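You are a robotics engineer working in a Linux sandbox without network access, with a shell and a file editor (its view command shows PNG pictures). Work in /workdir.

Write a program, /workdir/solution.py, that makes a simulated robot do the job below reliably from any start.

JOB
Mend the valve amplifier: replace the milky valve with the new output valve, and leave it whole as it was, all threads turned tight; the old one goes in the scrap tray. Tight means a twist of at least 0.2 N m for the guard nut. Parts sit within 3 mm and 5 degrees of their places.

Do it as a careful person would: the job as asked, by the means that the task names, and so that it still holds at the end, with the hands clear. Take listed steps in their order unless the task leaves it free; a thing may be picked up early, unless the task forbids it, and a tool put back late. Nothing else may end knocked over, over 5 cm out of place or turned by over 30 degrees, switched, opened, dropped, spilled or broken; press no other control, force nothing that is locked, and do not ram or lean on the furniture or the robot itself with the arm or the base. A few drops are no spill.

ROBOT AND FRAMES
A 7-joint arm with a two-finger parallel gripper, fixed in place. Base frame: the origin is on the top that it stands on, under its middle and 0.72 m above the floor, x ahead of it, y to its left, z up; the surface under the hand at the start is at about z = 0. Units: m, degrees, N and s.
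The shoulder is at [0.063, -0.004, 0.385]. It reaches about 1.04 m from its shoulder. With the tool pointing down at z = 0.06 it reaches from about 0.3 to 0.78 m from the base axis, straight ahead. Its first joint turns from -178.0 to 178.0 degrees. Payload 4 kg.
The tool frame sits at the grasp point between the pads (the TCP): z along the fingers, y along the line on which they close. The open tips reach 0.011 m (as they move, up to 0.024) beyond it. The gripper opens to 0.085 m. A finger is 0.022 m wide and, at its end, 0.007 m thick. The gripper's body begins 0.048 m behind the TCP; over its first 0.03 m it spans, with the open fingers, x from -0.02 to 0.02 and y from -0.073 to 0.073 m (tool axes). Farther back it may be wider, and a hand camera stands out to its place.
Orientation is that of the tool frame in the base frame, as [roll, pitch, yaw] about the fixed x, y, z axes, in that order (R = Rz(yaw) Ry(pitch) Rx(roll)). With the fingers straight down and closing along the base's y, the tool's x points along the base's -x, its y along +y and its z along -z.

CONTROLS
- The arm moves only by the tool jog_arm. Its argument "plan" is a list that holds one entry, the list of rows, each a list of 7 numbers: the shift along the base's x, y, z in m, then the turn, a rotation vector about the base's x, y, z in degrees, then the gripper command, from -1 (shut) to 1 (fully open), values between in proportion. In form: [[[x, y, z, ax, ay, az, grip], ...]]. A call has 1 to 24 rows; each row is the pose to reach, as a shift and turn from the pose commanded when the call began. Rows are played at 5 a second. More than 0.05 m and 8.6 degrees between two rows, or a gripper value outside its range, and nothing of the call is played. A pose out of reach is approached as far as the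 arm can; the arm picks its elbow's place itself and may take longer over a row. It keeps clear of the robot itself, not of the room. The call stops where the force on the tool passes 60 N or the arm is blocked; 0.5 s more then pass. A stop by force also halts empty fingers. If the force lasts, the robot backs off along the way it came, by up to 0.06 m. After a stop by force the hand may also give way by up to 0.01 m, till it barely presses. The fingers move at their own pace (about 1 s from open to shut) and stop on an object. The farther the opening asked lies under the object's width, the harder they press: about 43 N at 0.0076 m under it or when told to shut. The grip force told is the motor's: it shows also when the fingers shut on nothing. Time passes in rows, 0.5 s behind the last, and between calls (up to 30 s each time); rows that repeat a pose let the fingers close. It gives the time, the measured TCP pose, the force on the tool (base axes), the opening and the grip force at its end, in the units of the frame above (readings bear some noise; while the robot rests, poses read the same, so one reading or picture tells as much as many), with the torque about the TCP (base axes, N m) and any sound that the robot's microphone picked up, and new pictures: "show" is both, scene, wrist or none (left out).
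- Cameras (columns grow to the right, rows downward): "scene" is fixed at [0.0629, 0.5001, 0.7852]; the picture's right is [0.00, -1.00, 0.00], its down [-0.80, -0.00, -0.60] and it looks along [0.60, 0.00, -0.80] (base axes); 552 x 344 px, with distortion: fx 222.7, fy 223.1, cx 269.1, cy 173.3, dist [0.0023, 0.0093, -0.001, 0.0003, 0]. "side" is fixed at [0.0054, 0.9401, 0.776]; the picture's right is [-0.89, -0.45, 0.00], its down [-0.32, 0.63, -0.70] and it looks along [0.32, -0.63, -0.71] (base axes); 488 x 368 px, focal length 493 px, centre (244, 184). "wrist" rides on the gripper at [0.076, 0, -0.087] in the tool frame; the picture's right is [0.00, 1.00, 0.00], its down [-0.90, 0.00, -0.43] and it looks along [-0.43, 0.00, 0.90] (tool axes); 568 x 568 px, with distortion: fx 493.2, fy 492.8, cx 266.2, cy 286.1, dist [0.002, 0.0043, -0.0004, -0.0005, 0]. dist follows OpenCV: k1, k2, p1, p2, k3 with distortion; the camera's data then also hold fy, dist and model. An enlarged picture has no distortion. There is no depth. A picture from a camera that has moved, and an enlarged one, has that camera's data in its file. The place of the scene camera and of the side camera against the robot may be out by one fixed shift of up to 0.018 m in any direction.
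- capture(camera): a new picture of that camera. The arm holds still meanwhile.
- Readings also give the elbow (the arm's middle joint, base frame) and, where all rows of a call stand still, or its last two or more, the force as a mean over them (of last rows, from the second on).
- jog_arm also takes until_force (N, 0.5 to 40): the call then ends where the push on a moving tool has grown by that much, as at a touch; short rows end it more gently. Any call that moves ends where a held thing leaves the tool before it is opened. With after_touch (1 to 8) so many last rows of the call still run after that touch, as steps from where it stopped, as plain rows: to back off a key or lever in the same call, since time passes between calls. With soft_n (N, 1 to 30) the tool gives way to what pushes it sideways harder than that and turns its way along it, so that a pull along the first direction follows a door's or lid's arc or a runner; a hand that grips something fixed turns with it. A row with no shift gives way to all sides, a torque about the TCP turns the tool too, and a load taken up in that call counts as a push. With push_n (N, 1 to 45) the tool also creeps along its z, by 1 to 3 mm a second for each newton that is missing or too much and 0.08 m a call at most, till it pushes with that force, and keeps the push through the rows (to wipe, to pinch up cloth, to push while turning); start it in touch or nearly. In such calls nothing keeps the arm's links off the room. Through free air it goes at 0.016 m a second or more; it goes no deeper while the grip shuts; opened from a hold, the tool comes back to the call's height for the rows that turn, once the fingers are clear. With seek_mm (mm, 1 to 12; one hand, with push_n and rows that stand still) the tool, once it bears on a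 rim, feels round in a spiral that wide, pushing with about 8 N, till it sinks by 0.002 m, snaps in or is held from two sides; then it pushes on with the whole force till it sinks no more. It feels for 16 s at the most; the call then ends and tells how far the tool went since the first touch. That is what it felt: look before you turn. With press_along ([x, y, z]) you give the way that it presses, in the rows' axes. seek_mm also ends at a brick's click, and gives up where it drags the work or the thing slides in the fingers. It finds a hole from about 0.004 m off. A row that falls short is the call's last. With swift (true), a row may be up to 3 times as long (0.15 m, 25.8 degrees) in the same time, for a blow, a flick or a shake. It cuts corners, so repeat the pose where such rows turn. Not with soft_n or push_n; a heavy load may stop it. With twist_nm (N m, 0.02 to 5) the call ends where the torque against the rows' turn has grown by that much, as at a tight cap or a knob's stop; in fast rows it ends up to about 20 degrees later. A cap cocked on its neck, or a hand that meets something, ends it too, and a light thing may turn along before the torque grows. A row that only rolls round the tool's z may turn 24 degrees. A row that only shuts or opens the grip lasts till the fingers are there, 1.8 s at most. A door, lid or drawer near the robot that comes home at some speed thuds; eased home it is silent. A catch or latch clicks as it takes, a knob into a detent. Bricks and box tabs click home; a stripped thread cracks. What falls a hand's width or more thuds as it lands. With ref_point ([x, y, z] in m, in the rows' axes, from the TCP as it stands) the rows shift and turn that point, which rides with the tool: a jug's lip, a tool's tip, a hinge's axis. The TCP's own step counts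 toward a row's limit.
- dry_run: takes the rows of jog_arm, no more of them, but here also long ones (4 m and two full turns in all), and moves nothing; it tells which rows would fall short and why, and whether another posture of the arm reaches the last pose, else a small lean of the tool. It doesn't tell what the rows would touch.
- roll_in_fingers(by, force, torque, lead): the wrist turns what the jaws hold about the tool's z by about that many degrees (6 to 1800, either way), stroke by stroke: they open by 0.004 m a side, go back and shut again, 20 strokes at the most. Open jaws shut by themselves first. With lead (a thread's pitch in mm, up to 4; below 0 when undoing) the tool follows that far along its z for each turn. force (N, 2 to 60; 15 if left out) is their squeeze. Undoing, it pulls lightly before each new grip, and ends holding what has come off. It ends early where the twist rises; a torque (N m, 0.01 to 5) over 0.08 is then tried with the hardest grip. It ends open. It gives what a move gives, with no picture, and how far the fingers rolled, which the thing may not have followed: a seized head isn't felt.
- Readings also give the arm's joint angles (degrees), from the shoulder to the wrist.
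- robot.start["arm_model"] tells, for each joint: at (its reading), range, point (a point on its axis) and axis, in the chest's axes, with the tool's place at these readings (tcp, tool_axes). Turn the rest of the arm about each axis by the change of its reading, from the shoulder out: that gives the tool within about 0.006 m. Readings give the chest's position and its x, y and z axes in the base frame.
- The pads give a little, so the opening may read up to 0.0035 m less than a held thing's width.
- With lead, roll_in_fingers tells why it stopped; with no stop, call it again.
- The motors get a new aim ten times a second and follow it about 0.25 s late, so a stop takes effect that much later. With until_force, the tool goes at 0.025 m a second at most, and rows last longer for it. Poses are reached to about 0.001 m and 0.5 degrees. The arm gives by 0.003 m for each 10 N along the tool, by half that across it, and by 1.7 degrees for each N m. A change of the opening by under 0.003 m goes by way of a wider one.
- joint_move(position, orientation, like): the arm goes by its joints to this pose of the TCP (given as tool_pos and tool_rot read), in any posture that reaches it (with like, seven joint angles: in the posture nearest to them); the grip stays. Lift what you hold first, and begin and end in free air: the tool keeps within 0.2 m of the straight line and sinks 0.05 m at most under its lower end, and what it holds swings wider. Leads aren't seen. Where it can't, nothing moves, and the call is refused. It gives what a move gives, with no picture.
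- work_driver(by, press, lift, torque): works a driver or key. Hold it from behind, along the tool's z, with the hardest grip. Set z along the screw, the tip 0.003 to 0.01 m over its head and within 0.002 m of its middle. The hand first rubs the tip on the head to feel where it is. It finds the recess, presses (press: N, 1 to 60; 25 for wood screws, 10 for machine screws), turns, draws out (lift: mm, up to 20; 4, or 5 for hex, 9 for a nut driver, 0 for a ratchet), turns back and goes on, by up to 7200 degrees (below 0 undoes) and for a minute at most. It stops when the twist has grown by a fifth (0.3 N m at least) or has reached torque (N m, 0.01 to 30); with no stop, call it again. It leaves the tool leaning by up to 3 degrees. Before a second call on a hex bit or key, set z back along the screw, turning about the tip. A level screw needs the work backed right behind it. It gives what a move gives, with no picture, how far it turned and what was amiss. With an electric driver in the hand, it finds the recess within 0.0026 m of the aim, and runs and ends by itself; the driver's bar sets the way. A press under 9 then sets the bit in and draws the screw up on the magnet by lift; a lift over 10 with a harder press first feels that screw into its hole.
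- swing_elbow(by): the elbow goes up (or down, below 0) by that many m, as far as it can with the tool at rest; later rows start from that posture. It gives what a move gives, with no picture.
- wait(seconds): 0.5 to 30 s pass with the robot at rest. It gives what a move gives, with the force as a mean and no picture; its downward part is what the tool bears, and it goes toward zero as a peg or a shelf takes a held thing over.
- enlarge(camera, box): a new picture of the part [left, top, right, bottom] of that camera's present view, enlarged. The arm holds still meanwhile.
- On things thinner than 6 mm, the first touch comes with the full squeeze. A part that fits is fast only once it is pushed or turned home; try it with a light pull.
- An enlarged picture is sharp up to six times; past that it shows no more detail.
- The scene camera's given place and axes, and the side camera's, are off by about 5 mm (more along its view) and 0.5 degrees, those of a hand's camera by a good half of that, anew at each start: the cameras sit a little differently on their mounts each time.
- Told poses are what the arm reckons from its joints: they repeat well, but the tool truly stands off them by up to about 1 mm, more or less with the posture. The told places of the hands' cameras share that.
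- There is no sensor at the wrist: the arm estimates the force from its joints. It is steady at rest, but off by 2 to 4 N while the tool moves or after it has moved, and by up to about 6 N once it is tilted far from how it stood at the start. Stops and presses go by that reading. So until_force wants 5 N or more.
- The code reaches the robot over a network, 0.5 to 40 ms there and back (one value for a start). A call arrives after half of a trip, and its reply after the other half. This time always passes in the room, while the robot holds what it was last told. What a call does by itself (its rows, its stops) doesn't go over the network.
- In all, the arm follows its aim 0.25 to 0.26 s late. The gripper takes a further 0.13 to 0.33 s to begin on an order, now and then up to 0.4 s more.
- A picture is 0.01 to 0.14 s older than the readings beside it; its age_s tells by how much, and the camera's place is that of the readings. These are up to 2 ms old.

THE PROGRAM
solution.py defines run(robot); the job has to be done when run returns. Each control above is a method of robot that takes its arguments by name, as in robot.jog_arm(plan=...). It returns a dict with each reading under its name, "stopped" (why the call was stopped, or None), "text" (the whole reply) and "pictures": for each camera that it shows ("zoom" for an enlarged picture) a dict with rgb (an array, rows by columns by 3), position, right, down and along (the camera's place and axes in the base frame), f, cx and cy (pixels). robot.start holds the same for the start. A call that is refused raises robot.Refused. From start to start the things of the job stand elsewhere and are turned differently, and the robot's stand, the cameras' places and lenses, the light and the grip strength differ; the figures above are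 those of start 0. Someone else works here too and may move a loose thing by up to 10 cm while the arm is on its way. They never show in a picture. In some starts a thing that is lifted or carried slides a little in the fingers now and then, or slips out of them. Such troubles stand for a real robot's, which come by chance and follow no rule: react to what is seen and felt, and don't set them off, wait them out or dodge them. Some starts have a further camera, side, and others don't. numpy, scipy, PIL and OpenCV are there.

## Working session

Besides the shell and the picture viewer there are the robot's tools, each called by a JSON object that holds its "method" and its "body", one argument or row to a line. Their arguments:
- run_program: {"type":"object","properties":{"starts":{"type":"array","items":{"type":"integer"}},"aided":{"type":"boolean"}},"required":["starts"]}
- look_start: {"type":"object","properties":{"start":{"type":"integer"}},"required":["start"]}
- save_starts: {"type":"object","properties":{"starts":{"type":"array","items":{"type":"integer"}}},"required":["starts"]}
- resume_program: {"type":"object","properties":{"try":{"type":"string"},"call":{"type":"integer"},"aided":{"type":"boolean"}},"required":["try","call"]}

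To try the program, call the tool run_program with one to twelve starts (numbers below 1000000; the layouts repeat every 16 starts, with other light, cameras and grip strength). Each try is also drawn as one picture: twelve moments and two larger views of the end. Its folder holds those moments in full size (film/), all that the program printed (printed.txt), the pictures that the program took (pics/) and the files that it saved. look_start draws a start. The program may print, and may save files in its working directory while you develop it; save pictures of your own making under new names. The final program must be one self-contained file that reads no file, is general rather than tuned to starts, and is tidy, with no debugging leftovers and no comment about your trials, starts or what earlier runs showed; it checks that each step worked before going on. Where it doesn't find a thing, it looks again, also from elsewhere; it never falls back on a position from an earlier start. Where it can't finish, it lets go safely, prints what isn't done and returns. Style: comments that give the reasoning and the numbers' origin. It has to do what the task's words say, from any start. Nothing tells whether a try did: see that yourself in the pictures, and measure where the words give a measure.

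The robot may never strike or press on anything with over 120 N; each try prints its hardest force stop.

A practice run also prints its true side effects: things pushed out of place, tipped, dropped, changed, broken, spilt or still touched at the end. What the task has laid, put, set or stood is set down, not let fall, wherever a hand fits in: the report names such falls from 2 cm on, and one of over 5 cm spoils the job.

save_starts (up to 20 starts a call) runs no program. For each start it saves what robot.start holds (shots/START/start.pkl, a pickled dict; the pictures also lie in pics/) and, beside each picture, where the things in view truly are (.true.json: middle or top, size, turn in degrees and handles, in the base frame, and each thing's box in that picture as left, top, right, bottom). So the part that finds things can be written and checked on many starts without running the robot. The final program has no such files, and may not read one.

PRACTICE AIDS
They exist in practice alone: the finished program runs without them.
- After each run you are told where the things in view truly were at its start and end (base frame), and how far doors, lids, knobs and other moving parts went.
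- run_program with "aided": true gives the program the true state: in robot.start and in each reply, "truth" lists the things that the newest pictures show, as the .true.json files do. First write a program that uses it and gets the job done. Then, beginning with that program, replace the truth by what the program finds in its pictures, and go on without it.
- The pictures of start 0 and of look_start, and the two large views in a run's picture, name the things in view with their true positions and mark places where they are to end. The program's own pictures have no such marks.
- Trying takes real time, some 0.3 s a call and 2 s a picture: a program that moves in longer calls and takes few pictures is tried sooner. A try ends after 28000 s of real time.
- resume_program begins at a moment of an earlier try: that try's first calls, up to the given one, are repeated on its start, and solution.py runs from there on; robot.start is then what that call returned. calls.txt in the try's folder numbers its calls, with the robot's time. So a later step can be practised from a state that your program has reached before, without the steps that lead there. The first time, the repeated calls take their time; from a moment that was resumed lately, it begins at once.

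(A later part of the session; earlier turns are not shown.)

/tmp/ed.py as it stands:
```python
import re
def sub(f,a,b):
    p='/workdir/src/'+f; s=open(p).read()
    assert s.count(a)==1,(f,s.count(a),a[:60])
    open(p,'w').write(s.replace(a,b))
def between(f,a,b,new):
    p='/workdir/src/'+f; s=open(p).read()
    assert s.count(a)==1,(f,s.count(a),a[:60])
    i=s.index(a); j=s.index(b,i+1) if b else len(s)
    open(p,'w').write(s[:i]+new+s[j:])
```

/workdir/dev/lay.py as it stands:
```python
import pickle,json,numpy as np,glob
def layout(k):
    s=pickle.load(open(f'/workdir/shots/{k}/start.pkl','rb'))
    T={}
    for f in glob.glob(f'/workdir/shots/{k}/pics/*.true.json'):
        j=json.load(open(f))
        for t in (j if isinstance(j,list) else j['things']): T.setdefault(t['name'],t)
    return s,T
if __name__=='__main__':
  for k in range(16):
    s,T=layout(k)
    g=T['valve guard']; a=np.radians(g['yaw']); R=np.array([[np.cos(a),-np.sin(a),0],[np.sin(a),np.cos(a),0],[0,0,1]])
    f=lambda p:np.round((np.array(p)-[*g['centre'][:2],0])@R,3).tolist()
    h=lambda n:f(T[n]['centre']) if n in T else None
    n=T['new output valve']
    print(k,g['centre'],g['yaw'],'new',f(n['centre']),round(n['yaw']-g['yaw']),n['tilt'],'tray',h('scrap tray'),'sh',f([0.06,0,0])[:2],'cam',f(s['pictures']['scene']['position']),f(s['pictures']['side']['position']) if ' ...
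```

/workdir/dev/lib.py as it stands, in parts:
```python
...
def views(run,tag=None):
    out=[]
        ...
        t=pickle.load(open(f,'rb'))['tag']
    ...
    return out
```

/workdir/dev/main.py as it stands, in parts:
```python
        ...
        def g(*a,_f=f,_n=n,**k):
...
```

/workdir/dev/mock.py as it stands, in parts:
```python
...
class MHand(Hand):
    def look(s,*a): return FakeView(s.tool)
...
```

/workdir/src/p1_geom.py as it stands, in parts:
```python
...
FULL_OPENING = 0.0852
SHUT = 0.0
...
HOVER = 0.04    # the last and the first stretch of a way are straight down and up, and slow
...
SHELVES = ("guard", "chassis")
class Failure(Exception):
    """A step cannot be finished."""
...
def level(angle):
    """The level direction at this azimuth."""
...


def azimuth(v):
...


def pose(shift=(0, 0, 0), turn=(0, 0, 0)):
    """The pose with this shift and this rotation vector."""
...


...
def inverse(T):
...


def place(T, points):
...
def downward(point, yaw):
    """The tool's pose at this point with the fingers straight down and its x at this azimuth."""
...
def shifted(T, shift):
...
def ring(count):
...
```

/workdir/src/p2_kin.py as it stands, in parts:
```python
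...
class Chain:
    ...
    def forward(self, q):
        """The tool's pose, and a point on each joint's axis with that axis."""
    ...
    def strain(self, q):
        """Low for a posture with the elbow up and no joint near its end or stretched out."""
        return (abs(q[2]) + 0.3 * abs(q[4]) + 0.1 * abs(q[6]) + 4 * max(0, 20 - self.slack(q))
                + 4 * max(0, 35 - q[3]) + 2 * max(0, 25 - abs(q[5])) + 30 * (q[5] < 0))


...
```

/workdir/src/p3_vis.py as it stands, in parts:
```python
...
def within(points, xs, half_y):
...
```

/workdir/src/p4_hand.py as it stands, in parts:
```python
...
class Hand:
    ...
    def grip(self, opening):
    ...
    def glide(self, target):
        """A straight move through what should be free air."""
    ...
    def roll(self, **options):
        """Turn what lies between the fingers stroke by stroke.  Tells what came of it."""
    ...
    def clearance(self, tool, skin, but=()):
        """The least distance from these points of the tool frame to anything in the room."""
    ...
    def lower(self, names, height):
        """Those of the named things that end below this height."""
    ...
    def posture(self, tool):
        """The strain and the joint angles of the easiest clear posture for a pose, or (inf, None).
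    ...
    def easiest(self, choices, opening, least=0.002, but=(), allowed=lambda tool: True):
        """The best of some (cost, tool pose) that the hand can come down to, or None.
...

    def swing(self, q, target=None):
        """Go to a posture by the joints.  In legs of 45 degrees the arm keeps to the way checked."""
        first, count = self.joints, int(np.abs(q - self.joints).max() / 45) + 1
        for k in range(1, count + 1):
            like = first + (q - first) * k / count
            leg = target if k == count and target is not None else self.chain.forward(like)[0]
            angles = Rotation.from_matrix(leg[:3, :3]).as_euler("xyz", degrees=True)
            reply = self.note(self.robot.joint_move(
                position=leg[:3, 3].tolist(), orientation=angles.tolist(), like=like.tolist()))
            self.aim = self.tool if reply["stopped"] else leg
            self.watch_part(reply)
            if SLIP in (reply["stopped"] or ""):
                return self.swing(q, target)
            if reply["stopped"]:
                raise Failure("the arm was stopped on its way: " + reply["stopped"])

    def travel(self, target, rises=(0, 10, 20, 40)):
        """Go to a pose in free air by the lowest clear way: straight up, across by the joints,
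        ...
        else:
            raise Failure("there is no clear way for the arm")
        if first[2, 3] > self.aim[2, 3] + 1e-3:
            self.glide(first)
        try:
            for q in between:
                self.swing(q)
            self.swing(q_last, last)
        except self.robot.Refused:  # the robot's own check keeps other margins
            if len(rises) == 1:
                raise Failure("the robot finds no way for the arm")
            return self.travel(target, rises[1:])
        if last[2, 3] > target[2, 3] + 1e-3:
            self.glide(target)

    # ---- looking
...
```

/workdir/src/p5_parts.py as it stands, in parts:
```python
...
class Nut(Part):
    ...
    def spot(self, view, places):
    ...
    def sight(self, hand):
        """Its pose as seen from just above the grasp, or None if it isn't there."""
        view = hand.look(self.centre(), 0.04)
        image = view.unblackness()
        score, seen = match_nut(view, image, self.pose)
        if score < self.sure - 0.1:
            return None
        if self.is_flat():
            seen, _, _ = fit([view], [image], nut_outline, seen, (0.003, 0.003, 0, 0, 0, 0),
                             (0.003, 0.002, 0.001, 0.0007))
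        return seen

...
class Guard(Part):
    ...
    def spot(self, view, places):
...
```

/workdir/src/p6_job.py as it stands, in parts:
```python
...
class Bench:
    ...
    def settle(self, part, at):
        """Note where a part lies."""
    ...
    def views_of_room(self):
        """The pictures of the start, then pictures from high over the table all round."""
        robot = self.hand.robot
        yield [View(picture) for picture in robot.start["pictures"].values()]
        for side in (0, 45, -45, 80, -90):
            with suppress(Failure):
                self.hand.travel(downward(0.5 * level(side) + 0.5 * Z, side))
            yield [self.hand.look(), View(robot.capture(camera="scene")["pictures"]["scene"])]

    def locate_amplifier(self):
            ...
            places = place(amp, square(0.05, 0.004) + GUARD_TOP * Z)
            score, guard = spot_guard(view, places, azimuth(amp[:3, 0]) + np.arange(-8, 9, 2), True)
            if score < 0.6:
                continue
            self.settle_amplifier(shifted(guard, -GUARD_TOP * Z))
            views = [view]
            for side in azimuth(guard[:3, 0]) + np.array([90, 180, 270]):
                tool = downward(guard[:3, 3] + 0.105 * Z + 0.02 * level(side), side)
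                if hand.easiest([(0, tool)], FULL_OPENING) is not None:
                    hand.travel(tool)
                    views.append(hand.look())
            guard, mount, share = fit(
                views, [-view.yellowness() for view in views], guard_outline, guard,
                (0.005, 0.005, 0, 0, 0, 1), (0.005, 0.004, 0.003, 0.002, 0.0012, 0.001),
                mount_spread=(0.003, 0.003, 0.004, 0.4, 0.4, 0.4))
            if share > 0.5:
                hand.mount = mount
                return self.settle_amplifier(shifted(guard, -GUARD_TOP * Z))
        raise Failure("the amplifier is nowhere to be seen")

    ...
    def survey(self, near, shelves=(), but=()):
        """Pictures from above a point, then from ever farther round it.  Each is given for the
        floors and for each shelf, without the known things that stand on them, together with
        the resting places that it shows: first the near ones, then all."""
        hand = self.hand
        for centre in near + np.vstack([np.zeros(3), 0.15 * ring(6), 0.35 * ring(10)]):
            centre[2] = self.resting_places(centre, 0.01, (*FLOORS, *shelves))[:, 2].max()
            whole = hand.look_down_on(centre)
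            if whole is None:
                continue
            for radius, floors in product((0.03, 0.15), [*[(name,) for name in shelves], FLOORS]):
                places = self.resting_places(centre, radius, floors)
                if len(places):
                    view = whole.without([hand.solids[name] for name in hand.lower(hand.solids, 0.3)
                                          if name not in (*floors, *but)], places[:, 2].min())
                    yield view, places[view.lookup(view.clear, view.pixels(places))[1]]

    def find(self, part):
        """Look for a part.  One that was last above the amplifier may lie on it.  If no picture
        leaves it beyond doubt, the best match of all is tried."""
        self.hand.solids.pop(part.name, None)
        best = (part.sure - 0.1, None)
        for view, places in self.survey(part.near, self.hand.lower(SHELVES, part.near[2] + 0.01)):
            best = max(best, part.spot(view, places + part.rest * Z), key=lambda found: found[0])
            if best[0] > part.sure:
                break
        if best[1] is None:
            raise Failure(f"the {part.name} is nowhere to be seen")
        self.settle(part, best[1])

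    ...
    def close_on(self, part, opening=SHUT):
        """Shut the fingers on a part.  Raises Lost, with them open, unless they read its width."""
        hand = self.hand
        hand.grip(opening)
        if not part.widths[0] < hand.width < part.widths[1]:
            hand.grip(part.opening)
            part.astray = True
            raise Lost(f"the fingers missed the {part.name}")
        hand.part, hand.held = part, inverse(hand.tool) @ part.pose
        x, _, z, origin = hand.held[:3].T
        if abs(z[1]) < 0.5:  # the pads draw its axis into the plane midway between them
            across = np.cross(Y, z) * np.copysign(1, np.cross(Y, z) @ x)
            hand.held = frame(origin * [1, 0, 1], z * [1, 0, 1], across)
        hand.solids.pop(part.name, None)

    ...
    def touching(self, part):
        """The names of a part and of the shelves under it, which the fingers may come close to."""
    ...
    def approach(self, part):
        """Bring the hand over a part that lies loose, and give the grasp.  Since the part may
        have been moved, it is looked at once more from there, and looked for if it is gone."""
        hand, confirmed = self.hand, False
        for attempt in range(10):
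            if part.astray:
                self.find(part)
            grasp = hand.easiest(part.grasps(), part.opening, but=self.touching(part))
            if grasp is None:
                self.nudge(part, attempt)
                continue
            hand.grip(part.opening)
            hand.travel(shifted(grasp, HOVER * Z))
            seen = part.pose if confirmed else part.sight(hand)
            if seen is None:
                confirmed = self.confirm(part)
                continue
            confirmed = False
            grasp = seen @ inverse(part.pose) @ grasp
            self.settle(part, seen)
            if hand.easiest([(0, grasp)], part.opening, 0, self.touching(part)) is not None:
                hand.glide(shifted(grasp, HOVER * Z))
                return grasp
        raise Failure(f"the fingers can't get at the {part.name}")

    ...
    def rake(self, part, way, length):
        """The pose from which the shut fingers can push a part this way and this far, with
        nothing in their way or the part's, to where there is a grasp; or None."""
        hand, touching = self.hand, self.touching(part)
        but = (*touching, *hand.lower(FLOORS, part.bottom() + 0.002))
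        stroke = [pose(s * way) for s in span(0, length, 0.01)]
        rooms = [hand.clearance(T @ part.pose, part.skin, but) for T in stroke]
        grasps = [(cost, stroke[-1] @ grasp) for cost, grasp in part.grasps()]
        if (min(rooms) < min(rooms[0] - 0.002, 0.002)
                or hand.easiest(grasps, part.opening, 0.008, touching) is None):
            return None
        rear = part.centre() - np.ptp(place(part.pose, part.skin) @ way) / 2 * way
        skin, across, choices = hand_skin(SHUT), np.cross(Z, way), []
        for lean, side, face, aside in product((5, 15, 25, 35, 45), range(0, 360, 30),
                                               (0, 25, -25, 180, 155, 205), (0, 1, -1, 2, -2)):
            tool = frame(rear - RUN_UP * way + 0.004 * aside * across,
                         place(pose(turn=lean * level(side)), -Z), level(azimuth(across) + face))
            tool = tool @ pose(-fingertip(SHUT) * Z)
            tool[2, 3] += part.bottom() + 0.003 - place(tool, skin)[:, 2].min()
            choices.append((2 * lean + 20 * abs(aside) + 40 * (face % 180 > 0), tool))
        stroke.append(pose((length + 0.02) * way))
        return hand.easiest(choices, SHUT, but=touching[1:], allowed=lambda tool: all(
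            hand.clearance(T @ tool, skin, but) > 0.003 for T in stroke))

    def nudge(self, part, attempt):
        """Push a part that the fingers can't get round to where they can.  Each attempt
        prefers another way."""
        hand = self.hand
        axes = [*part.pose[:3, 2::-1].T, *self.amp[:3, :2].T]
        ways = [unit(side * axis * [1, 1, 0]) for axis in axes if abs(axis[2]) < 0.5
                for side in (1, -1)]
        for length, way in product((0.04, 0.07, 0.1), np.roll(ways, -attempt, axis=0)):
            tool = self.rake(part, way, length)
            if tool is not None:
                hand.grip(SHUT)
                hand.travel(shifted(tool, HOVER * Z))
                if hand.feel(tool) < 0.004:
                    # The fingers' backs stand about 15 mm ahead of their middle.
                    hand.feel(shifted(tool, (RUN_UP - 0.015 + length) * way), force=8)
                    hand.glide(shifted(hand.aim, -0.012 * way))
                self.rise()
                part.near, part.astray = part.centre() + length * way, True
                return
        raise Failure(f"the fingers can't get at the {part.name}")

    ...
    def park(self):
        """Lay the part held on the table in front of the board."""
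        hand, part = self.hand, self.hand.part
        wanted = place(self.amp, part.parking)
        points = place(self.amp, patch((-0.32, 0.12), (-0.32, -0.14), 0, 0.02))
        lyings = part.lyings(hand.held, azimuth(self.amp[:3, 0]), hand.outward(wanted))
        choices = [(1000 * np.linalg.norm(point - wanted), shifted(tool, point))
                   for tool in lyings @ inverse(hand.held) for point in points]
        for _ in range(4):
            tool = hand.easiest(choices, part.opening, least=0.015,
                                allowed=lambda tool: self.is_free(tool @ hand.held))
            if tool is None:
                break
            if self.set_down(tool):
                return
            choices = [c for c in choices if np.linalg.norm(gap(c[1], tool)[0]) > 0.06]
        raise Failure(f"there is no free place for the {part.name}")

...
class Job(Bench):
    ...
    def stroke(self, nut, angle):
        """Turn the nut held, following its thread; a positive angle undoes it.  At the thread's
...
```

```bash
cd /workdir && cat > /tmp/t2.py <<'E'
exec(open('/workdir/dev/lib.py').read())
for k in range(16):
    s,T=layout(k); g=T['valve guard']; A=pose([*g['centre'][:2],0],g['yaw']*Z)
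    f=lambda p:(lambda w:'(%4.0f %.2f)'%(azimuth(w),np.hypot(*w[:2])))(place(A,p))
    print(k,'amp',f((0,0,0)),'stand',f((-0.215,0,0)),'tray',f((0.222,0.025,0)),'park',f((-0.02,-0.16,0)),f((-0.1,-0.24,0)),f((-0.22,-0.18,0)),'yaw',g['yaw'])
E
python3 /tmp/t2.py
```

```text
0 amp (  53 0.49) stand (  64 0.67) tray (  28 0.36) park (  72 0.43) (  84 0.49) (  80 0.62) yaw -90.0
1 amp (  21 0.59) stand (  27 0.79) tray (   5 0.41) park (  37 0.57) (  45 0.64) (  40 0.76) yaw -135.0
2 amp (  16 0.50) stand (  25 0.70) tray (  -6 0.34) park (  35 0.47) (  45 0.54) (  40 0.66) yaw -135.0
3 amp (  14 0.57) stand (  23 0.76) tray (  -5 0.41) park (  31 0.53) (  40 0.59) (  36 0.72) yaw -135.0
4 amp (  12 0.53) stand (  21 0.72) tray ( -10 0.38) park (  29 0.48) (  40 0.54) (  36 0.67) yaw -135.0
5 amp (  12 0.53) stand (  21 0.72) tray ( -10 0.38) park (  29 0.48) (  40 0.54) (  36 0.67) yaw -135.0
6 amp (  59 0.57) stand (  68 0.76) tray (  40 0.41) park (  76 0.53) (  85 0.59) (  81 0.72) yaw -90.0
7 amp (  53 0.49) stand (  64 0.67) tray (  28 0.36) park (  72 0.43) (  84 0.49) (  80 0.62) yaw -90.0
8 amp (  13 0.46) stand (  23 0.65) tray ( -13 0.31) park (  34 0.42) (  45 0.49) (  39 0.61) yaw -135.0
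9 amp (  16 0.50) stand (  25 0.70) tray (  -6 0.34) park (  35 0.47) (  45 0.54) (  40 0.66) yaw -135.0
10 amp (  59 0.57) stand (  68 0.76) tray (  40 0.41) park (  76 0.53) (  85 0.59) (  81 0.72) yaw -90.0
11 amp (  19 0.55) stand (  26 0.74) tray (   0 0.38) park (  36 0.52) (  45 0.59) (  40 0.71) yaw -135.0
12 amp (  14 0.57) stand (  23 0.76) tray (  -5 0.41) park (  31 0.53) (  40 0.59) (  36 0.72) yaw -135.0
13 amp (  13 0.46) stand (  23 0.65) tray ( -13 0.31) park (  34 0.42) (  45 0.49) (  39 0.61) yaw -135.0
14 amp (   8 0.49) stand (  19 0.67) tray ( -17 0.36) park (  27 0.43) (  39 0.49) (  35 0.62) yaw -135.0
15 amp (  17 0.61) stand (  24 0.81) tray (   0 0.45) park (  32 0.58) (  41 0.64) (  37 0.77) yaw -135.0
```

View /workdir/start0/pics/000_scene.png

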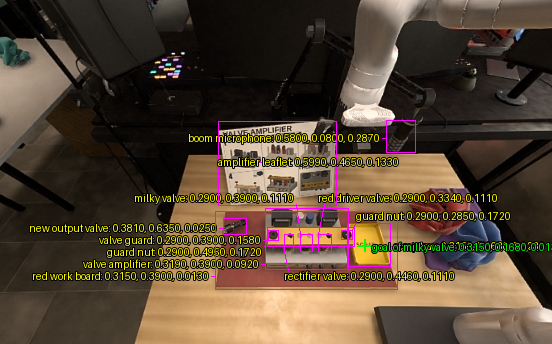

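```bash
cd /workdir && grep -nE "force|blocked" runs/026_start2/log.txt | grep -v until_force | cut -c1-330 | head; n=$(grep -nE "force|blocked" runs/026_start2/log.txt | grep -v until_force | head -1 | cut -d: -f1); sed -n "$((n-14)),$((n))p" runs/026_start2/log.txt | grep -v spot | cut -c1-200; for r in runs/024_start*; do grep -oE "\[-?[0-9]+,-?[0-9]+,-?[0-9]+,-?[0-9]+,-?[0-9]+,-?[0-9]+,-?[0-9]+\]" $r/log.txt | tr -d '[]' | awk -F, 'NR==1{a=b=$1;c=d=$3;e=f=$6} {if($1<a)a=$1; if($1>b)b=$1; if($3<c)c=$3; if($3>d)d=$3; if($6<e)e=$6; if($6>f)f=$6} END{print "J1",a,b,"J3",c,d,"J6",e,f}'; done
```

```text
568:412 joint t891 {like: [-31,26,-2,67,-22,97,52]} | [493.4,-257.7,471.1] [-174.1,-8.8,18.2] F [1.8,-7.7,-1.0] Mz 0.12 w 0.0372 2.8 [-38,26,-2,61,-10,92,55] stops so far: 1 stopped: the arm was blocked (hand on something outside); the commanded pose is now the measured one
569:# 0 O FAILED [(([-105, 0, 172], 0), 'R', 345), (([-105, 0, 172], 0), 'F', 546), (([-105, 0, 172], 0), 'F', 353)] Failure('the arm was stopped on its way: the arm was blocked (hand on something outside); the commanded pose is now the measured one')
590:<run_path>.Failure: the arm was stopped on its way: the arm was blocked (hand on something outside); the commanded pose is now the measured one
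402 joint t872 {like: [-84,37,0,101,-21,39,65]} | [179.9,-476.4,183.5] [-174.6,-12.5,-35.8] F [0.5,-0.9,-2.7] Mz 0.04 w 0.0852 0.1 [-84,37,0,101,-21,39,65] 
403 joint t874 {like: [-81,40,0,97,-32,45,98]} | [251.2,-472.2,190.3] [-176.5,-21.3,-6.9] F [0.9,0.1,-1.8] Mz 0.04 w 0.0852 0.2 [-82,40,-1,97,-30,44,97] 
404 jog_a t875 {n: 1,end: [0.0,0.0,0.0,0.0,0.0,0.0,85]} | [251.2,-472.2,190.2] [-176.5,-21.4,-7.0] F [0.4,-0.08,-2.23] Mz 0.03 w 0.0852 0.1 [-82,40,-1,97,-30,44,97] 
405 capture find
406 joint t879 {like: [-68,61,0,65,-35,79,95]} | [416.8,-424.8,166.0] [-152.3,-30.3,3.9] F [0.3,-1.3,-1.0] Mz 0.15 w 0.0852 0.0 [-69,61,-1,65,-34,78,95] 
407 jog_a t880 {n: 1,end: [0.0,0.0,0.0,0.0,0.0,0.0,85]} | [416.4,-424.9,166.1] [-152.4,-30.3,3.9] F [0.52,-0.98,-1.26] Mz 0.17 w 0.0852 0.1 [-69,61,-1,66,-34,78,95] 
408 capture find
409 jog_a t884 {n: 1,end: [0.0,0.0,0.0,0.0,0.0,0.0,36]} | [416.1,-425.0,166.4] [-152.1,-30.0,4.0] F [1.22,-1.21,-1.27] Mz 0.12 w 0.036 0.1 [-69,61,-1,65,-34,78,94] 
410 jog_a t888 {n: 8,end: [0.0,0.0,221.2,0.0,0.0,0.0,36]} | [416.1,-424.9,388.3] [-152.1,-29.9,4.0] F [0.9,0.3,-1.7] Mz -0.04 w 0.036 0.0 [-69,48,-2,50,-34,101,78] 
411 joint t889 {like: [-69,38,-1,50,-34,101,79]} | [413.7,-416.4,478.7] [-163.3,-32.4,9.9] F [0.8,-1.3,-1.7] Mz 0.0 w 0.036 0.1 [-70,38,-3,50,-33,101,78] 
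412 joint t891 {like: [-31,26,-2,67,-22,97,52]} | [493.4,-257.7,471.1] [-174.1,-8.8,18.2] F [1.8,-7.7,-1.0] Mz 0.12 w 0.0372 2.8 [-38,26,-2,61,-10,92,55] stops so far: 1 stopped: the arm was blocked (
J1 14 86 J3 -35 34 J6 15 95
J1 -6 68 J3 -30 46 J6 22 79
J1 -15 60 J3 -33 38 J6 10 81
J1 -26 55 J3 -29 50 J6 21 100
J1 -32 54 J3 -33 33 J6 16 79
J1 -32 55 J3 -30 45 J6 17 95
J1 9 87 J3 -38 42 J6 23 98
J1 13 91 J3 -51 44 J6 15 106
```

```bash
cd /workdir && cp -r src /tmp/src_bak4 && cat > /tmp/e.py <<'E'
exec(open('/tmp/ed.py').read())
sub('p2_kin.py',"2 * max(0, 25 - abs(q[5])) + 30 * (q[5] < 0))","2 * max(0, 25 - abs(q[5])) + 200 * (q[5] < 0))")
between('p4_hand.py','    def swing(self, q, target=None):','            leg = target','''    def swing(self, q, target=None):
        """Go to a posture by the joints.  In legs of 45 degrees the arm keeps to the way checked.
        None should end with the wrist straight, where a pose doesn't tell the joints' angles."""
        least = int(np.abs(q - self.joints).max() / 45) + 1
        splits = [np.linspace(self.joints, q, count + 1)[1:] for count in range(least, least + 4)]
        legs = min(splits, key=lambda legs: (np.abs(legs[:-1, 5]) < 6).sum())
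        for k, like in enumerate(legs, 1):
''')
sub('p4_hand.py',"leg = target if k == count and target is not None else self.chain.forward(like)[0]",
 "leg = target if k == len(legs) and target is not None else self.chain.forward(like)[0]")
sub('p4_hand.py','''        except self.robot.Refused:  # the robot's own check keeps other margins
            if len(rises) == 1:
                raise Failure("the robot finds no way for the arm")
            return self.travel(target, rises[1:])
        if last[2, 3] > target[2, 3] + 1e-3:
            self.glide(target)
''','''        except (Failure, self.robot.Refused):  # the robot's own check keeps other margins
            if len(rises) == 1:
                raise Failure("the robot finds no way for the arm")
            return self.travel(target, rises[1:])
        if last[2, 3] > target[2, 3] + 1e-3:
            self.glide(target)

    def reaches(self, target):
        """Travel to a pose where there may be no way to it.  Tells whether the hand got there."""
        try:
            self.travel(target)
        except Failure:
            return False
        return True
''')
sub('p4_hand.py','''        if tool is None:
            return None
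        self.travel(tool)
        self.grip(FULL_OPENING)
''','''        if tool is None or not self.reaches(tool):
            return None
        self.grip(FULL_OPENING)
''')
sub('p6_job.py','''            with suppress(Failure):
                self.hand.travel(downward(0.5 * level(side) + 0.5 * Z, side))
''','''            self.hand.reaches(downward(0.5 * level(side) + 0.5 * Z, side))
''')
sub('p6_job.py','''                if hand.easiest([(0, tool)], FULL_OPENING) is not None:
                    hand.travel(tool)
                    views.append(hand.look())
''','''                if hand.easiest([(0, tool)], FULL_OPENING) is not None and hand.reaches(tool):
                    views.append(hand.look())
''')
sub('p6_job.py','''        for centre in near + np.vstack([np.zeros(3), 0.15 * ring(6), 0.35 * ring(10)]):
''','''        centres = near + np.vstack([np.zeros(3), 0.15 * ring(6), 0.35 * ring(10)])
        # The hand stays over the table in front of the leaflet, and off the robot's own foot.
        in_front = within(place(inverse(self.amp), centres) + 0.17 * Y, (-0.45, 0.45), 0.34)
        for centre in centres[in_front & (np.hypot(*centres[:, :2].T) > 0.25)]:
''')
between('p6_job.py','    def find(self, part):','        if best[1] is None:','''    def find(self, part):
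        """Look for a part.  One that was last above the amplifier may lie on it.  If no picture
        leaves it beyond doubt, as in deep shade, a fair match near its last place will do."""
        self.hand.solids.pop(part.name, None)
        best = (part.sure - 0.13, None)
        for view, places in self.survey(part.near, self.hand.lower(SHELVES, part.near[2] + 0.01)):
            score, at = part.spot(view, places + part.rest * Z)
            if score > part.sure:
                return self.settle(part, at)
            away = np.hypot(*(at[:3, 3] - part.near)[:2])
            best = max(best, (score - 0.5 * away, at), key=lambda found: found[0])
''')
sub('p6_job.py','''            if grasp is None:
                self.nudge(part, attempt)
                continue
            hand.grip(part.opening)
            hand.travel(shifted(grasp, HOVER * Z))
''','''            hand.grip(part.opening)
            if grasp is None or not hand.reaches(shifted(grasp, HOVER * Z)):
                self.nudge(part, attempt)
                continue
''')
sub('p6_job.py','''        return hand.easiest(choices, SHUT, but=touching[1:], allowed=lambda tool: all(
            hand.clearance(T @ tool, skin, but) > 0.003 for T in stroke))
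''','''
        def can_push(tool):
            return (all(hand.clearance(T @ tool, skin, but) > 0.003 for T in stroke)
                    and hand.posture(stroke[-1] @ tool)[1] is not None)

        return hand.easiest(choices, SHUT, but=touching[1:], allowed=can_push)
''')
sub('p6_job.py','''        for length, way in product((0.04, 0.07, 0.1), np.roll(ways, -attempt, axis=0)):
            tool = self.rake(part, way, length)
            if tool is not None:
                hand.grip(SHUT)
                hand.travel(shifted(tool, HOVER * Z))
''','''        hand.grip(SHUT)
        for length, way in product((0.04, 0.07, 0.1), np.roll(ways, -attempt, axis=0)):
            tool = self.rake(part, way, length)
            if tool is not None and hand.reaches(shifted(tool, HOVER * Z)):
''')
sub('p5_parts.py',"        if score < self.sure - 0.1:\n","        if score < self.sure:\n")
E
python3 /tmp/e.py && python3 dev/mk.py && cat dev/mock.py | head -40
```

```text
1954 lines
# planning-only test: no physics, no pictures
exec(open('/workdir/dev/lib.py').read())
class Robot:
    class Refused(Exception): pass
    def __init__(s,start):
        s.start=start; s.ch=Chain(start); s.q=np.array(start['joint angles']); s.t=0; s.w=0.085; s.hand=None; s.minroom=(1,''); s.n=0
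        s.T=pose(start['tool_pos'],Rotation.from_euler('xyz',start['tool_rot'],degrees=True).as_rotvec(degrees=True)); s.tag=''; s.grab=0; s.qmax=0
    def rep(s,stop=None,**k):
        s.n+=1
        return dict(tool_pos=s.T[:3,3],tool_rot=Rotation.from_matrix(s.T[:3,:3]).as_euler('xyz',degrees=True),gripper_width=s.w,stopped=stop,text=stop or '',**{'joint angles':s.q},**k)
    def jog_arm(s,plan,**o):
        T0=s.T; rows=plan[0]
        for r in rows:
            T=shifted(turned(T0,r[3:6]),r[:3]); q=s.ch.follow(s.q,T)
            if q is None: print('   OUT OF REACH',s.tag,T[:3,3],s.q); raise Failure('reach')
            s.q=q; s.T=T; s.t+=0.2; s.w=max((r[6]+1)/2*FULL_OPENING,s.grab)
        s.minroom=min(s.minroom,(s.hand.arm_clearance(s.q),s.tag)); s.t+=0.5+(0.8 if len(rows)==1 else 0)
        return s.rep(heard='snap')
    def joint_move(s,position,orientation,like):
        s.t+=1+np.abs(np.array(like)-s.q).max()/40
        s.T=pose(position,Rotation.from_euler('xyz',orientation,degrees=True).as_rotvec(degrees=True)); s.q=np.array(like); return s.rep()
    def roll_in_fingers(s,**k): s.t+=45; return s.rep('the twist at the wrist rose to the torque asked for')
class FakeView:
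    clear=None
    def __init__(s,cam): s.cam=cam
    def unblackness(s): return np.ones(3)
    def pixels(s,p): return p
    def lookup(s,im,p): return np.ones(len(p),bool),np.ones(len(p),bool)
class MHand(Hand):
    def look(s,*a): return FakeView(s.tool)
    def feel(s,target,force=7,stride=0.003):
        if target[2,3]<s.aim[2,3] and s.part is not None:
            s.move(shifted(s.aim,-min(HOVER,s.aim[2,3]-target[2,3])*Z),stride); return 0.0
        s.move(target,stride); return 0.0
class MJob(Job):
    def __init__(s,robot,amp,truth):
        s.hand=MHand(robot); robot.hand=s.hand; s.true=truth; s.amp=amp; s.pulls=0; s.notes=[]
    def locate_amplifier(s): s.settle_amplifier(s.amp); assert s.hand.look_down_on(place(s.amp,GUARD_TOP*Z),0.32)
    def find(s,part):
        T=s.true.get(part.name,part.pose); c=place(T,part.middle)
```

{"method": "run_program", "body": {
  "starts": [24,25,26,27,28,29,30,31]
}}

```text
start 24: the program ran to its end; ended at 919 s after 402 calls; force stops 0; side effects: none; picture: runs/029_start24/film.png
truly, at the start (base frame, m): valve guard middle [0.445, 0.106, 0.158], turned -135.0 degrees; rectifier valve middle [0.485, 0.146, 0.111], turned -135.0 degrees; new output valve middle [0.662, 0.227, 0.024], turned -126.0 degrees; red driver valve middle [0.406, 0.066, 0.111], turned -135.0 degrees; guard nut middle [0.52, 0.18, 0.172], turned -135.0 degrees; guard nut middle [0.371, 0.032, 0.172], turned -135.0 degrees; milky valve middle [0.445, 0.106, 0.111], turned -135.0 degrees; scrap tray inside top [0.306, -0.069, 0.013], turned -135.0 degrees
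truly, at the end (base frame, m): valve guard middle [0.447, 0.106, 0.158], turned -135.0 degrees; rectifier valve middle [0.485, 0.145, 0.111], turned -135.0 degrees; new output valve middle [0.446, 0.106, 0.111], turned 58.0 degrees; red driver valve middle [0.406, 0.066, 0.111], turned -135.0 degrees; guard nut middle [0.52, 0.18, 0.172], turned -35.0 degrees; guard nut middle [0.372, 0.031, 0.172], turned 142.0 degrees; milky valve middle [0.308, -0.062, 0.028], turned -90.0 degrees; scrap tray inside top [0.306, -0.069, 0.013], turned -135.0 degrees; valve amplifier middle [0.466, 0.085, 0.092], turned -135.0 degrees; red work board middle [0.463, 0.088, 0.013], turned -135.0 degrees; scrap tray middle [0.306, -0.069, 0.023], turned -135.0 degrees; boom microphone middle [0.431, -0.318, 0.287], turned 45.0 degrees; amplifier leaflet middle [0.723, -0.049, 0.133], turned -131.0 degrees
[402 t918] done; cpu 45

start 25: the program ran to its end; ended at 929 s after 411 calls; force stops 0; side effects: none; picture: runs/029_start25/film.png
truly, at the start (base frame, m): valve guard middle [0.481, 0.141, 0.158], turned -135.0 degrees; rectifier valve middle [0.52, 0.181, 0.111], turned -135.0 degrees; new output valve middle [0.58, 0.363, 0.024], turned 115.0 degrees; red driver valve middle [0.441, 0.102, 0.111], turned -135.0 degrees; guard nut middle [0.555, 0.216, 0.172], turned -135.0 degrees; guard nut middle [0.407, 0.067, 0.172], turned -135.0 degrees; milky valve middle [0.481, 0.141, 0.111], turned -135.0 degrees; scrap tray inside top [0.342, -0.033, 0.013], turned -135.0 degrees; valve amplifier middle [0.501, 0.121, 0.092], turned -135.0 degrees; red work board middle [0.499, 0.124, 0.013], turned -135.0 degrees
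truly, at the end (base frame, m): valve guard middle [0.481, 0.142, 0.158], turned -135.0 degrees; rectifier valve middle [0.521, 0.181, 0.111], turned -135.0 degrees; new output valve middle [0.481, 0.141, 0.111], turned 31.0 degrees; red driver valve middle [0.442, 0.101, 0.111], turned -135.0 degrees; guard nut middle [0.555, 0.216, 0.172], turned 147.0 degrees; guard nut middle [0.407, 0.067, 0.172], turned -45.0 degrees; milky valve middle [0.343, -0.029, 0.028], turned -90.0 degrees; scrap tray inside top [0.342, -0.033, 0.013], turned -135.0 degrees; valve amplifier middle [0.502, 0.121, 0.092], turned -135.0 degrees; red work board middle [0.499, 0.124, 0.013], turned -135.0 degrees; scrap tray middle [0.342, -0.033, 0.023], turned -135.0 degrees; amplifier leaflet middle [0.721, -0.054, 0.133], turned -143.0 degrees; boom microphone middle [0.467, -0.283, 0.287], turned 45.0 degrees
[411 t929] done; cpu 42

start 26: the program ran to its end; ended at 1008 s after 434 calls; force stops 0; side effects: none; picture: runs/029_start26/film.png
truly, at the start (base frame, m): valve guard middle [0.29, 0.49, 0.158], turned -90.0 degrees; rectifier valve middle [0.29, 0.546, 0.111], turned -90.0 degrees; new output valve middle [0.235, 0.746, 0.024], turned -141.0 degrees; red driver valve middle [0.29, 0.434, 0.111], turned -90.0 degrees; guard nut middle [0.29, 0.595, 0.172], turned -90.0 degrees; guard nut middle [0.29, 0.385, 0.172], turned -90.0 degrees; milky valve middle [0.29, 0.49, 0.111], turned -90.0 degrees; scrap tray inside top [0.315, 0.268, 0.013], turned -90.0 degrees; boom microphone middle [0.58, 0.18, 0.287], turned 90.0 degrees
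truly, at the end (base frame, m): valve guard middle [0.29, 0.49, 0.158], turned -90.0 degrees; rectifier valve middle [0.289, 0.546, 0.111], turned -90.0 degrees; new output valve middle [0.29, 0.49, 0.111], turned 106.0 degrees; red driver valve middle [0.29, 0.434, 0.111], turned -90.0 degrees; guard nut middle [0.289, 0.595, 0.172], turned 151.0 degrees; guard nut middle [0.29, 0.385, 0.172], turned 8.0 degrees; milky valve middle [0.313, 0.273, 0.028], turned -60.0 degrees; scrap tray inside top [0.315, 0.268, 0.013], turned -90.0 degrees; valve amplifier middle [0.319, 0.49, 0.092], turned -90.0 degrees; red work board middle [0.315, 0.49, 0.013], turned -90.0 degrees; scrap tray middle [0.315, 0.268, 0.023], turned -90.0 degrees; boom microphone middle [0.58, 0.18, 0.287], turned 90.0 degrees
Trying again: the new valve has to be gripped another way.
[434 t1008] done; cpu 46

start 27: the program ran to its end; ended at 568 s after 266 calls; force stops 0; side effects: mend output broken; picture: runs/029_start27/film.png
truly, at the start (base frame, m): valve guard middle [0.516, 0.177, 0.158], turned -135.0 degrees; rectifier valve middle [0.556, 0.216, 0.111], turned -135.0 degrees; new output valve middle [0.749, 0.321, 0.025], turned 31.0 degrees; red driver valve middle [0.477, 0.137, 0.111], turned -135.0 degrees; guard nut middle [0.59, 0.251, 0.172], turned -135.0 degrees; guard nut middle [0.442, 0.102, 0.172], turned -135.0 degrees; milky valve middle [0.516, 0.177, 0.111], turned -135.0 degrees; scrap tray inside top [0.377, 0.002, 0.013], turned -135.0 degrees; valve amplifier middle [0.537, 0.156, 0.092], turned -135.0 degrees
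truly, at the end (base frame, m): valve guard middle [0.401, 0.431, 0.008], turned -135.0 degrees; rectifier valve middle [0.556, 0.216, 0.111], turned -135.0 degrees; new output valve middle [-0.584, 6.141, -60.736], turned 153.0 degrees; red driver valve middle [0.476, 0.137, 0.111], turned -135.0 degrees; guard nut middle [0.473, 0.361, 0.007], turned 109.0 degrees; guard nut middle [0.416, 0.304, 0.007], turned -72.0 degrees; milky valve middle [0.378, 0.007, 0.028], turned -105.0 degrees; scrap tray inside top [0.377, 0.002, 0.013], turned -135.0 degrees; valve amplifier middle [0.537, 0.156, 0.092], turned -135.0 degrees; red work board middle [0.534, 0.159, 0.013], turned -135.0 degrees; scrap tray middle [0.377, 0.002, 0.023], turned -135.0 degrees; amplifier leaflet middle [0.78, 0.002, 0.133], turned -134.0 degrees; boom microphone middle [0.502, -0.248, 0.287], turned 45.0 degrees
Trying again: the first nut slipped out of the fingers.
[266 t568] FAILED plug in the new valve Failure('the new valve is nowhere to be seen')

start 28: the program ran to its end; ended at 1045 s after 468 calls; force stops 0; side effects: none; picture: runs/029_start28/film.png
truly, at the start (base frame, m): valve guard middle [0.552, 0.141, 0.158], turned -135.0 degrees; rectifier valve middle [0.591, 0.181, 0.111], turned -135.0 degrees; new output valve middle [0.647, 0.319, 0.024], turned 167.0 degrees; red driver valve middle [0.512, 0.102, 0.111], turned -135.0 degrees; guard nut middle [0.626, 0.216, 0.172], turned -135.0 degrees; guard nut middle [0.477, 0.067, 0.172], turned -135.0 degrees; milky valve middle [0.552, 0.141, 0.111], turned -135.0 degrees; scrap tray inside top [0.412, -0.033, 0.013], turned -135.0 degrees; valve amplifier middle [0.572, 0.121, 0.092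], turned -135.0 degrees; red work board middle [0.569, 0.124, 0.013], turned -135.0 degrees
truly, at the end (base frame, m): valve guard middle [0.551, 0.141, 0.158], turned -135.0 degrees; rectifier valve middle [0.591, 0.18, 0.111], turned -135.0 degrees; new output valve middle [0.552, 0.141, 0.111], turned 120.0 degrees; red driver valve middle [0.512, 0.101, 0.111], turned -135.0 degrees; guard nut middle [0.626, 0.215, 0.172], turned -38.0 degrees; guard nut middle [0.478, 0.066, 0.172], turned 132.0 degrees; milky valve middle [0.391, -0.033, 0.028], turned 178.0 degrees; scrap tray inside top [0.413, -0.034, 0.013], turned -135.0 degrees; valve amplifier middle [0.572, 0.12, 0.092], turned -135.0 degrees; red work board middle [0.57, 0.123, 0.013], turned -135.0 degrees; scrap tray middle [0.413, -0.034, 0.023], turned -135.0 degrees; boom microphone middle [0.537, -0.283, 0.287], turned 45.0 degrees
Trying again: the new valve didn't snap into its socket.
Trying again: the new valve didn't snap into its socket.
[468 t1045] done; cpu 41

start 29: the program ran to its end; ended at 964 s after 418 calls; force stops 0; side effects: none; picture: runs/029_start29/film.png
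truly, at the start (base frame, m): valve guard middle [0.446, 0.106, 0.158], turned -135.0 degrees; rectifier valve middle [0.485, 0.146, 0.111], turned -135.0 degrees; new output valve middle [0.669, 0.247, 0.025], turned 164.0 degrees; red driver valve middle [0.406, 0.066, 0.111], turned -135.0 degrees; guard nut middle [0.52, 0.18, 0.172], turned -135.0 degrees; guard nut middle [0.371, 0.032, 0.172], turned -135.0 degrees; milky valve middle [0.445, 0.106, 0.111], turned -135.0 degrees; scrap tray inside top [0.306, -0.069, 0.013], turned -135.0 degrees; valve amplifier middle [0.466, 0.085, 0.092], turned -135.0 degrees; red work board middle [0.463, 0.088, 0.013], turned -135.0 degrees
truly, at the end (base frame, m): valve guard middle [0.446, 0.106, 0.158], turned -135.0 degrees; rectifier valve middle [0.485, 0.145, 0.111], turned -135.0 degrees; new output valve middle [0.445, 0.105, 0.111], turned -88.0 degrees; red driver valve middle [0.406, 0.066, 0.111], turned -135.0 degrees; guard nut middle [0.519, 0.18, 0.172], turned -35.0 degrees; guard nut middle [0.371, 0.031, 0.172], turned -46.0 degrees; milky valve middle [0.306, -0.072, 0.028], turned -105.0 degrees; scrap tray inside top [0.306, -0.069, 0.013], turned -135.0 degrees; valve amplifier middle [0.466, 0.085, 0.092], turned -135.0 degrees; red work board middle [0.463, 0.088, 0.013], turned -135.0 degrees; scrap tray middle [0.306, -0.069, 0.023], turned -135.0 degrees; amplifier leaflet middle [0.646, -0.169, 0.133], turned -137.0 degrees
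[418 t964] done; cpu 46

start 30: the program ran to its end; ended at 982 s after 428 calls; force stops 0; side effects: none; picture: runs/029_start30/film.png
truly, at the start (base frame, m): valve guard middle [0.481, 0.071, 0.158], turned -135.0 degrees; rectifier valve middle [0.52, 0.11, 0.111], turned -135.0 degrees; new output valve middle [0.691, 0.135, 0.025], turned -155.0 degrees; red driver valve middle [0.441, 0.031, 0.111], turned -135.0 degrees; guard nut middle [0.555, 0.145, 0.172], turned -135.0 degrees; guard nut middle [0.407, -0.004, 0.172], turned -135.0 degrees; milky valve middle [0.481, 0.071, 0.111], turned -135.0 degrees; scrap tray inside top [0.342, -0.104, 0.013], turned -135.0 degrees
truly, at the end (base frame, m): valve guard middle [0.482, 0.07, 0.158], turned -135.0 degrees; rectifier valve middle [0.52, 0.11, 0.111], turned -135.0 degrees; new output valve middle [0.481, 0.07, 0.111], turned -92.0 degrees; red driver valve middle [0.441, 0.03, 0.111], turned -135.0 degrees; guard nut middle [0.555, 0.144, 0.172], turned -42.0 degrees; guard nut middle [0.407, -0.004, 0.172], turned 152.0 degrees; milky valve middle [0.342, -0.107, 0.028], turned -90.0 degrees; scrap tray inside top [0.342, -0.105, 0.013], turned -135.0 degrees; valve amplifier middle [0.501, 0.05, 0.092], turned -135.0 degrees; red work board middle [0.499, 0.053, 0.013], turned -135.0 degrees; scrap tray middle [0.342, -0.105, 0.023], turned -135.0 degrees; boom microphone middle [0.467, -0.354, 0.287], turned 45.0 degrees; amplifier leaflet middle [0.785, -0.073, 0.133], turned -128.0 degrees
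[428 t982] done; cpu 49

start 31: the program ran to its end; ended at 1082 s after 462 calls; force stops 0; side effects: none; picture: runs/029_start31/film.png
truly, at the start (base frame, m): valve guard middle [0.587, 0.177, 0.158], turned -135.0 degrees; rectifier valve middle [0.627, 0.216, 0.111], turned -135.0 degrees; new output valve middle [0.709, 0.287, 0.025], turned -134.0 degrees; red driver valve middle [0.547, 0.137, 0.111], turned -135.0 degrees; guard nut middle [0.661, 0.251, 0.172], turned -135.0 degrees; guard nut middle [0.513, 0.102, 0.172], turned -135.0 degrees; milky valve middle [0.587, 0.177, 0.111], turned -135.0 degrees; scrap tray inside top [0.448, 0.002, 0.013], turned -135.0 degrees; valve amplifier middle [0.607, 0.156, 0.092], turned -135.0 degrees
truly, at the end (base frame, m): valve guard middle [0.586, 0.177, 0.158], turned -135.0 degrees; rectifier valve middle [0.626, 0.216, 0.111], turned -135.0 degrees; new output valve middle [0.587, 0.177, 0.111], turned 37.0 degrees; red driver valve middle [0.547, 0.137, 0.111], turned -135.0 degrees; guard nut middle [0.661, 0.251, 0.172], turned 149.0 degrees; guard nut middle [0.512, 0.103, 0.172], turned 163.0 degrees; milky valve middle [0.451, 0.005, 0.028], turned 0.0 degrees; scrap tray inside top [0.447, 0.002, 0.013], turned -135.0 degrees; valve amplifier middle [0.607, 0.156, 0.092], turned -135.0 degrees; red work board middle [0.604, 0.159, 0.013], turned -135.0 degrees; amplifier leaflet middle [0.823, -0.003, 0.133], turned -130.0 degrees; scrap tray middle [0.447, 0.002, 0.023], turned -135.0 degrees; boom microphone middle [0.573, -0.248, 0.287], turned 45.0 degrees
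Trying again: the guard slipped out of the fingers.
Trying again: the second nut slipped out of the fingers.
[462 t1082] done; cpu 95
```

```bash
cd /workdir; grep -nE "heard|left the tool|=====|FAILED|# spot new" runs/029_start27/log.txt | cut -c1-260 | head -40
```

```text
1:# ===== 0 find the amplifier and the new valve call 0
24:# spot new valve 0.44 61 
25:# spot new valve 0.85 1865 
29:# ===== 1 take off the first nut call 23
36:29 jog_a t63 {n: 15,end: [0.0,0.0,0.5,0.0,0.0,180.0,0]} | [441.9,102.8,194.6] [179.8,0.1,105.2] F [0.5,0.8,-0.2] Mz -0.09 w 0.0243 42.7 [-5,32,-28,113,23,40,68] heard: crash
96:85 joint t193 {like: [40,33,0,97,0,50,-45]} | [416.1,303.4,227.3] [-179.9,0.2,-4.3] F [-1.0,-1.6,-0.3] Mz -0.08 w 0.0 33.6 [40,33,-1,97,0,50,-45] heard: thud stopped: the held thing left the tool; the commanded pose is now the measured one
129:# ===== 2 take off the second nut call 105
199:# ===== 3 take off the guard call 167
229:# ===== 4 find the milky valve call 186
234:# ===== 5 find the scrap tray call 189
242:# ===== 6 put the milky valve in the scrap tray call 195
252:204 jog_a t442 {until_force: 35,n: 13,end: [0.0,0.0,25.0,0.0,0.0,0.0,0]} | [504.8,187.4,152.8] [179.4,70.0,134.6] F [-3.3,-1.9,-2.4] Mz 0.33 w 0.0285 42.9 [58,65,0,101,72,74,14] heard: pop
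283:# ===== 7 plug in the new valve call 226
298:# spot new valve 0.25 121 
299:# spot new valve 0.43 1815 
303:# spot new valve 0.27 121 
304:# spot new valve 0.40 2277 
308:# spot new valve 0.34 121 
309:# spot new valve 0.40 2211 
314:# spot new valve 0.34 113 
315:# spot new valve 0.21 15 
316:# spot new valve 0.39 1772 
323:# spot new valve 0.33 53 
324:# spot new valve 0.32 1058 
328:# spot new valve 0.25 121 
329:# spot new valve 0.00 0 
330:# spot new valve 0.49 2263 
334:# spot new valve 0.15 46 
335:# spot new valve 0.22 75 
336:# spot new valve 0.42 269 
337:# spot new valve 0.39 2091 
341:# spot new valve 0.31 96 
342:# spot new valve 0.27 262 
343:# spot new valve 0.32 1781 
348:# spot new valve 0.00 0 
349:# spot new valve 0.38 597 
350:# FAILED plug in the new valve Failure('the new valve is nowhere to be seen')
```

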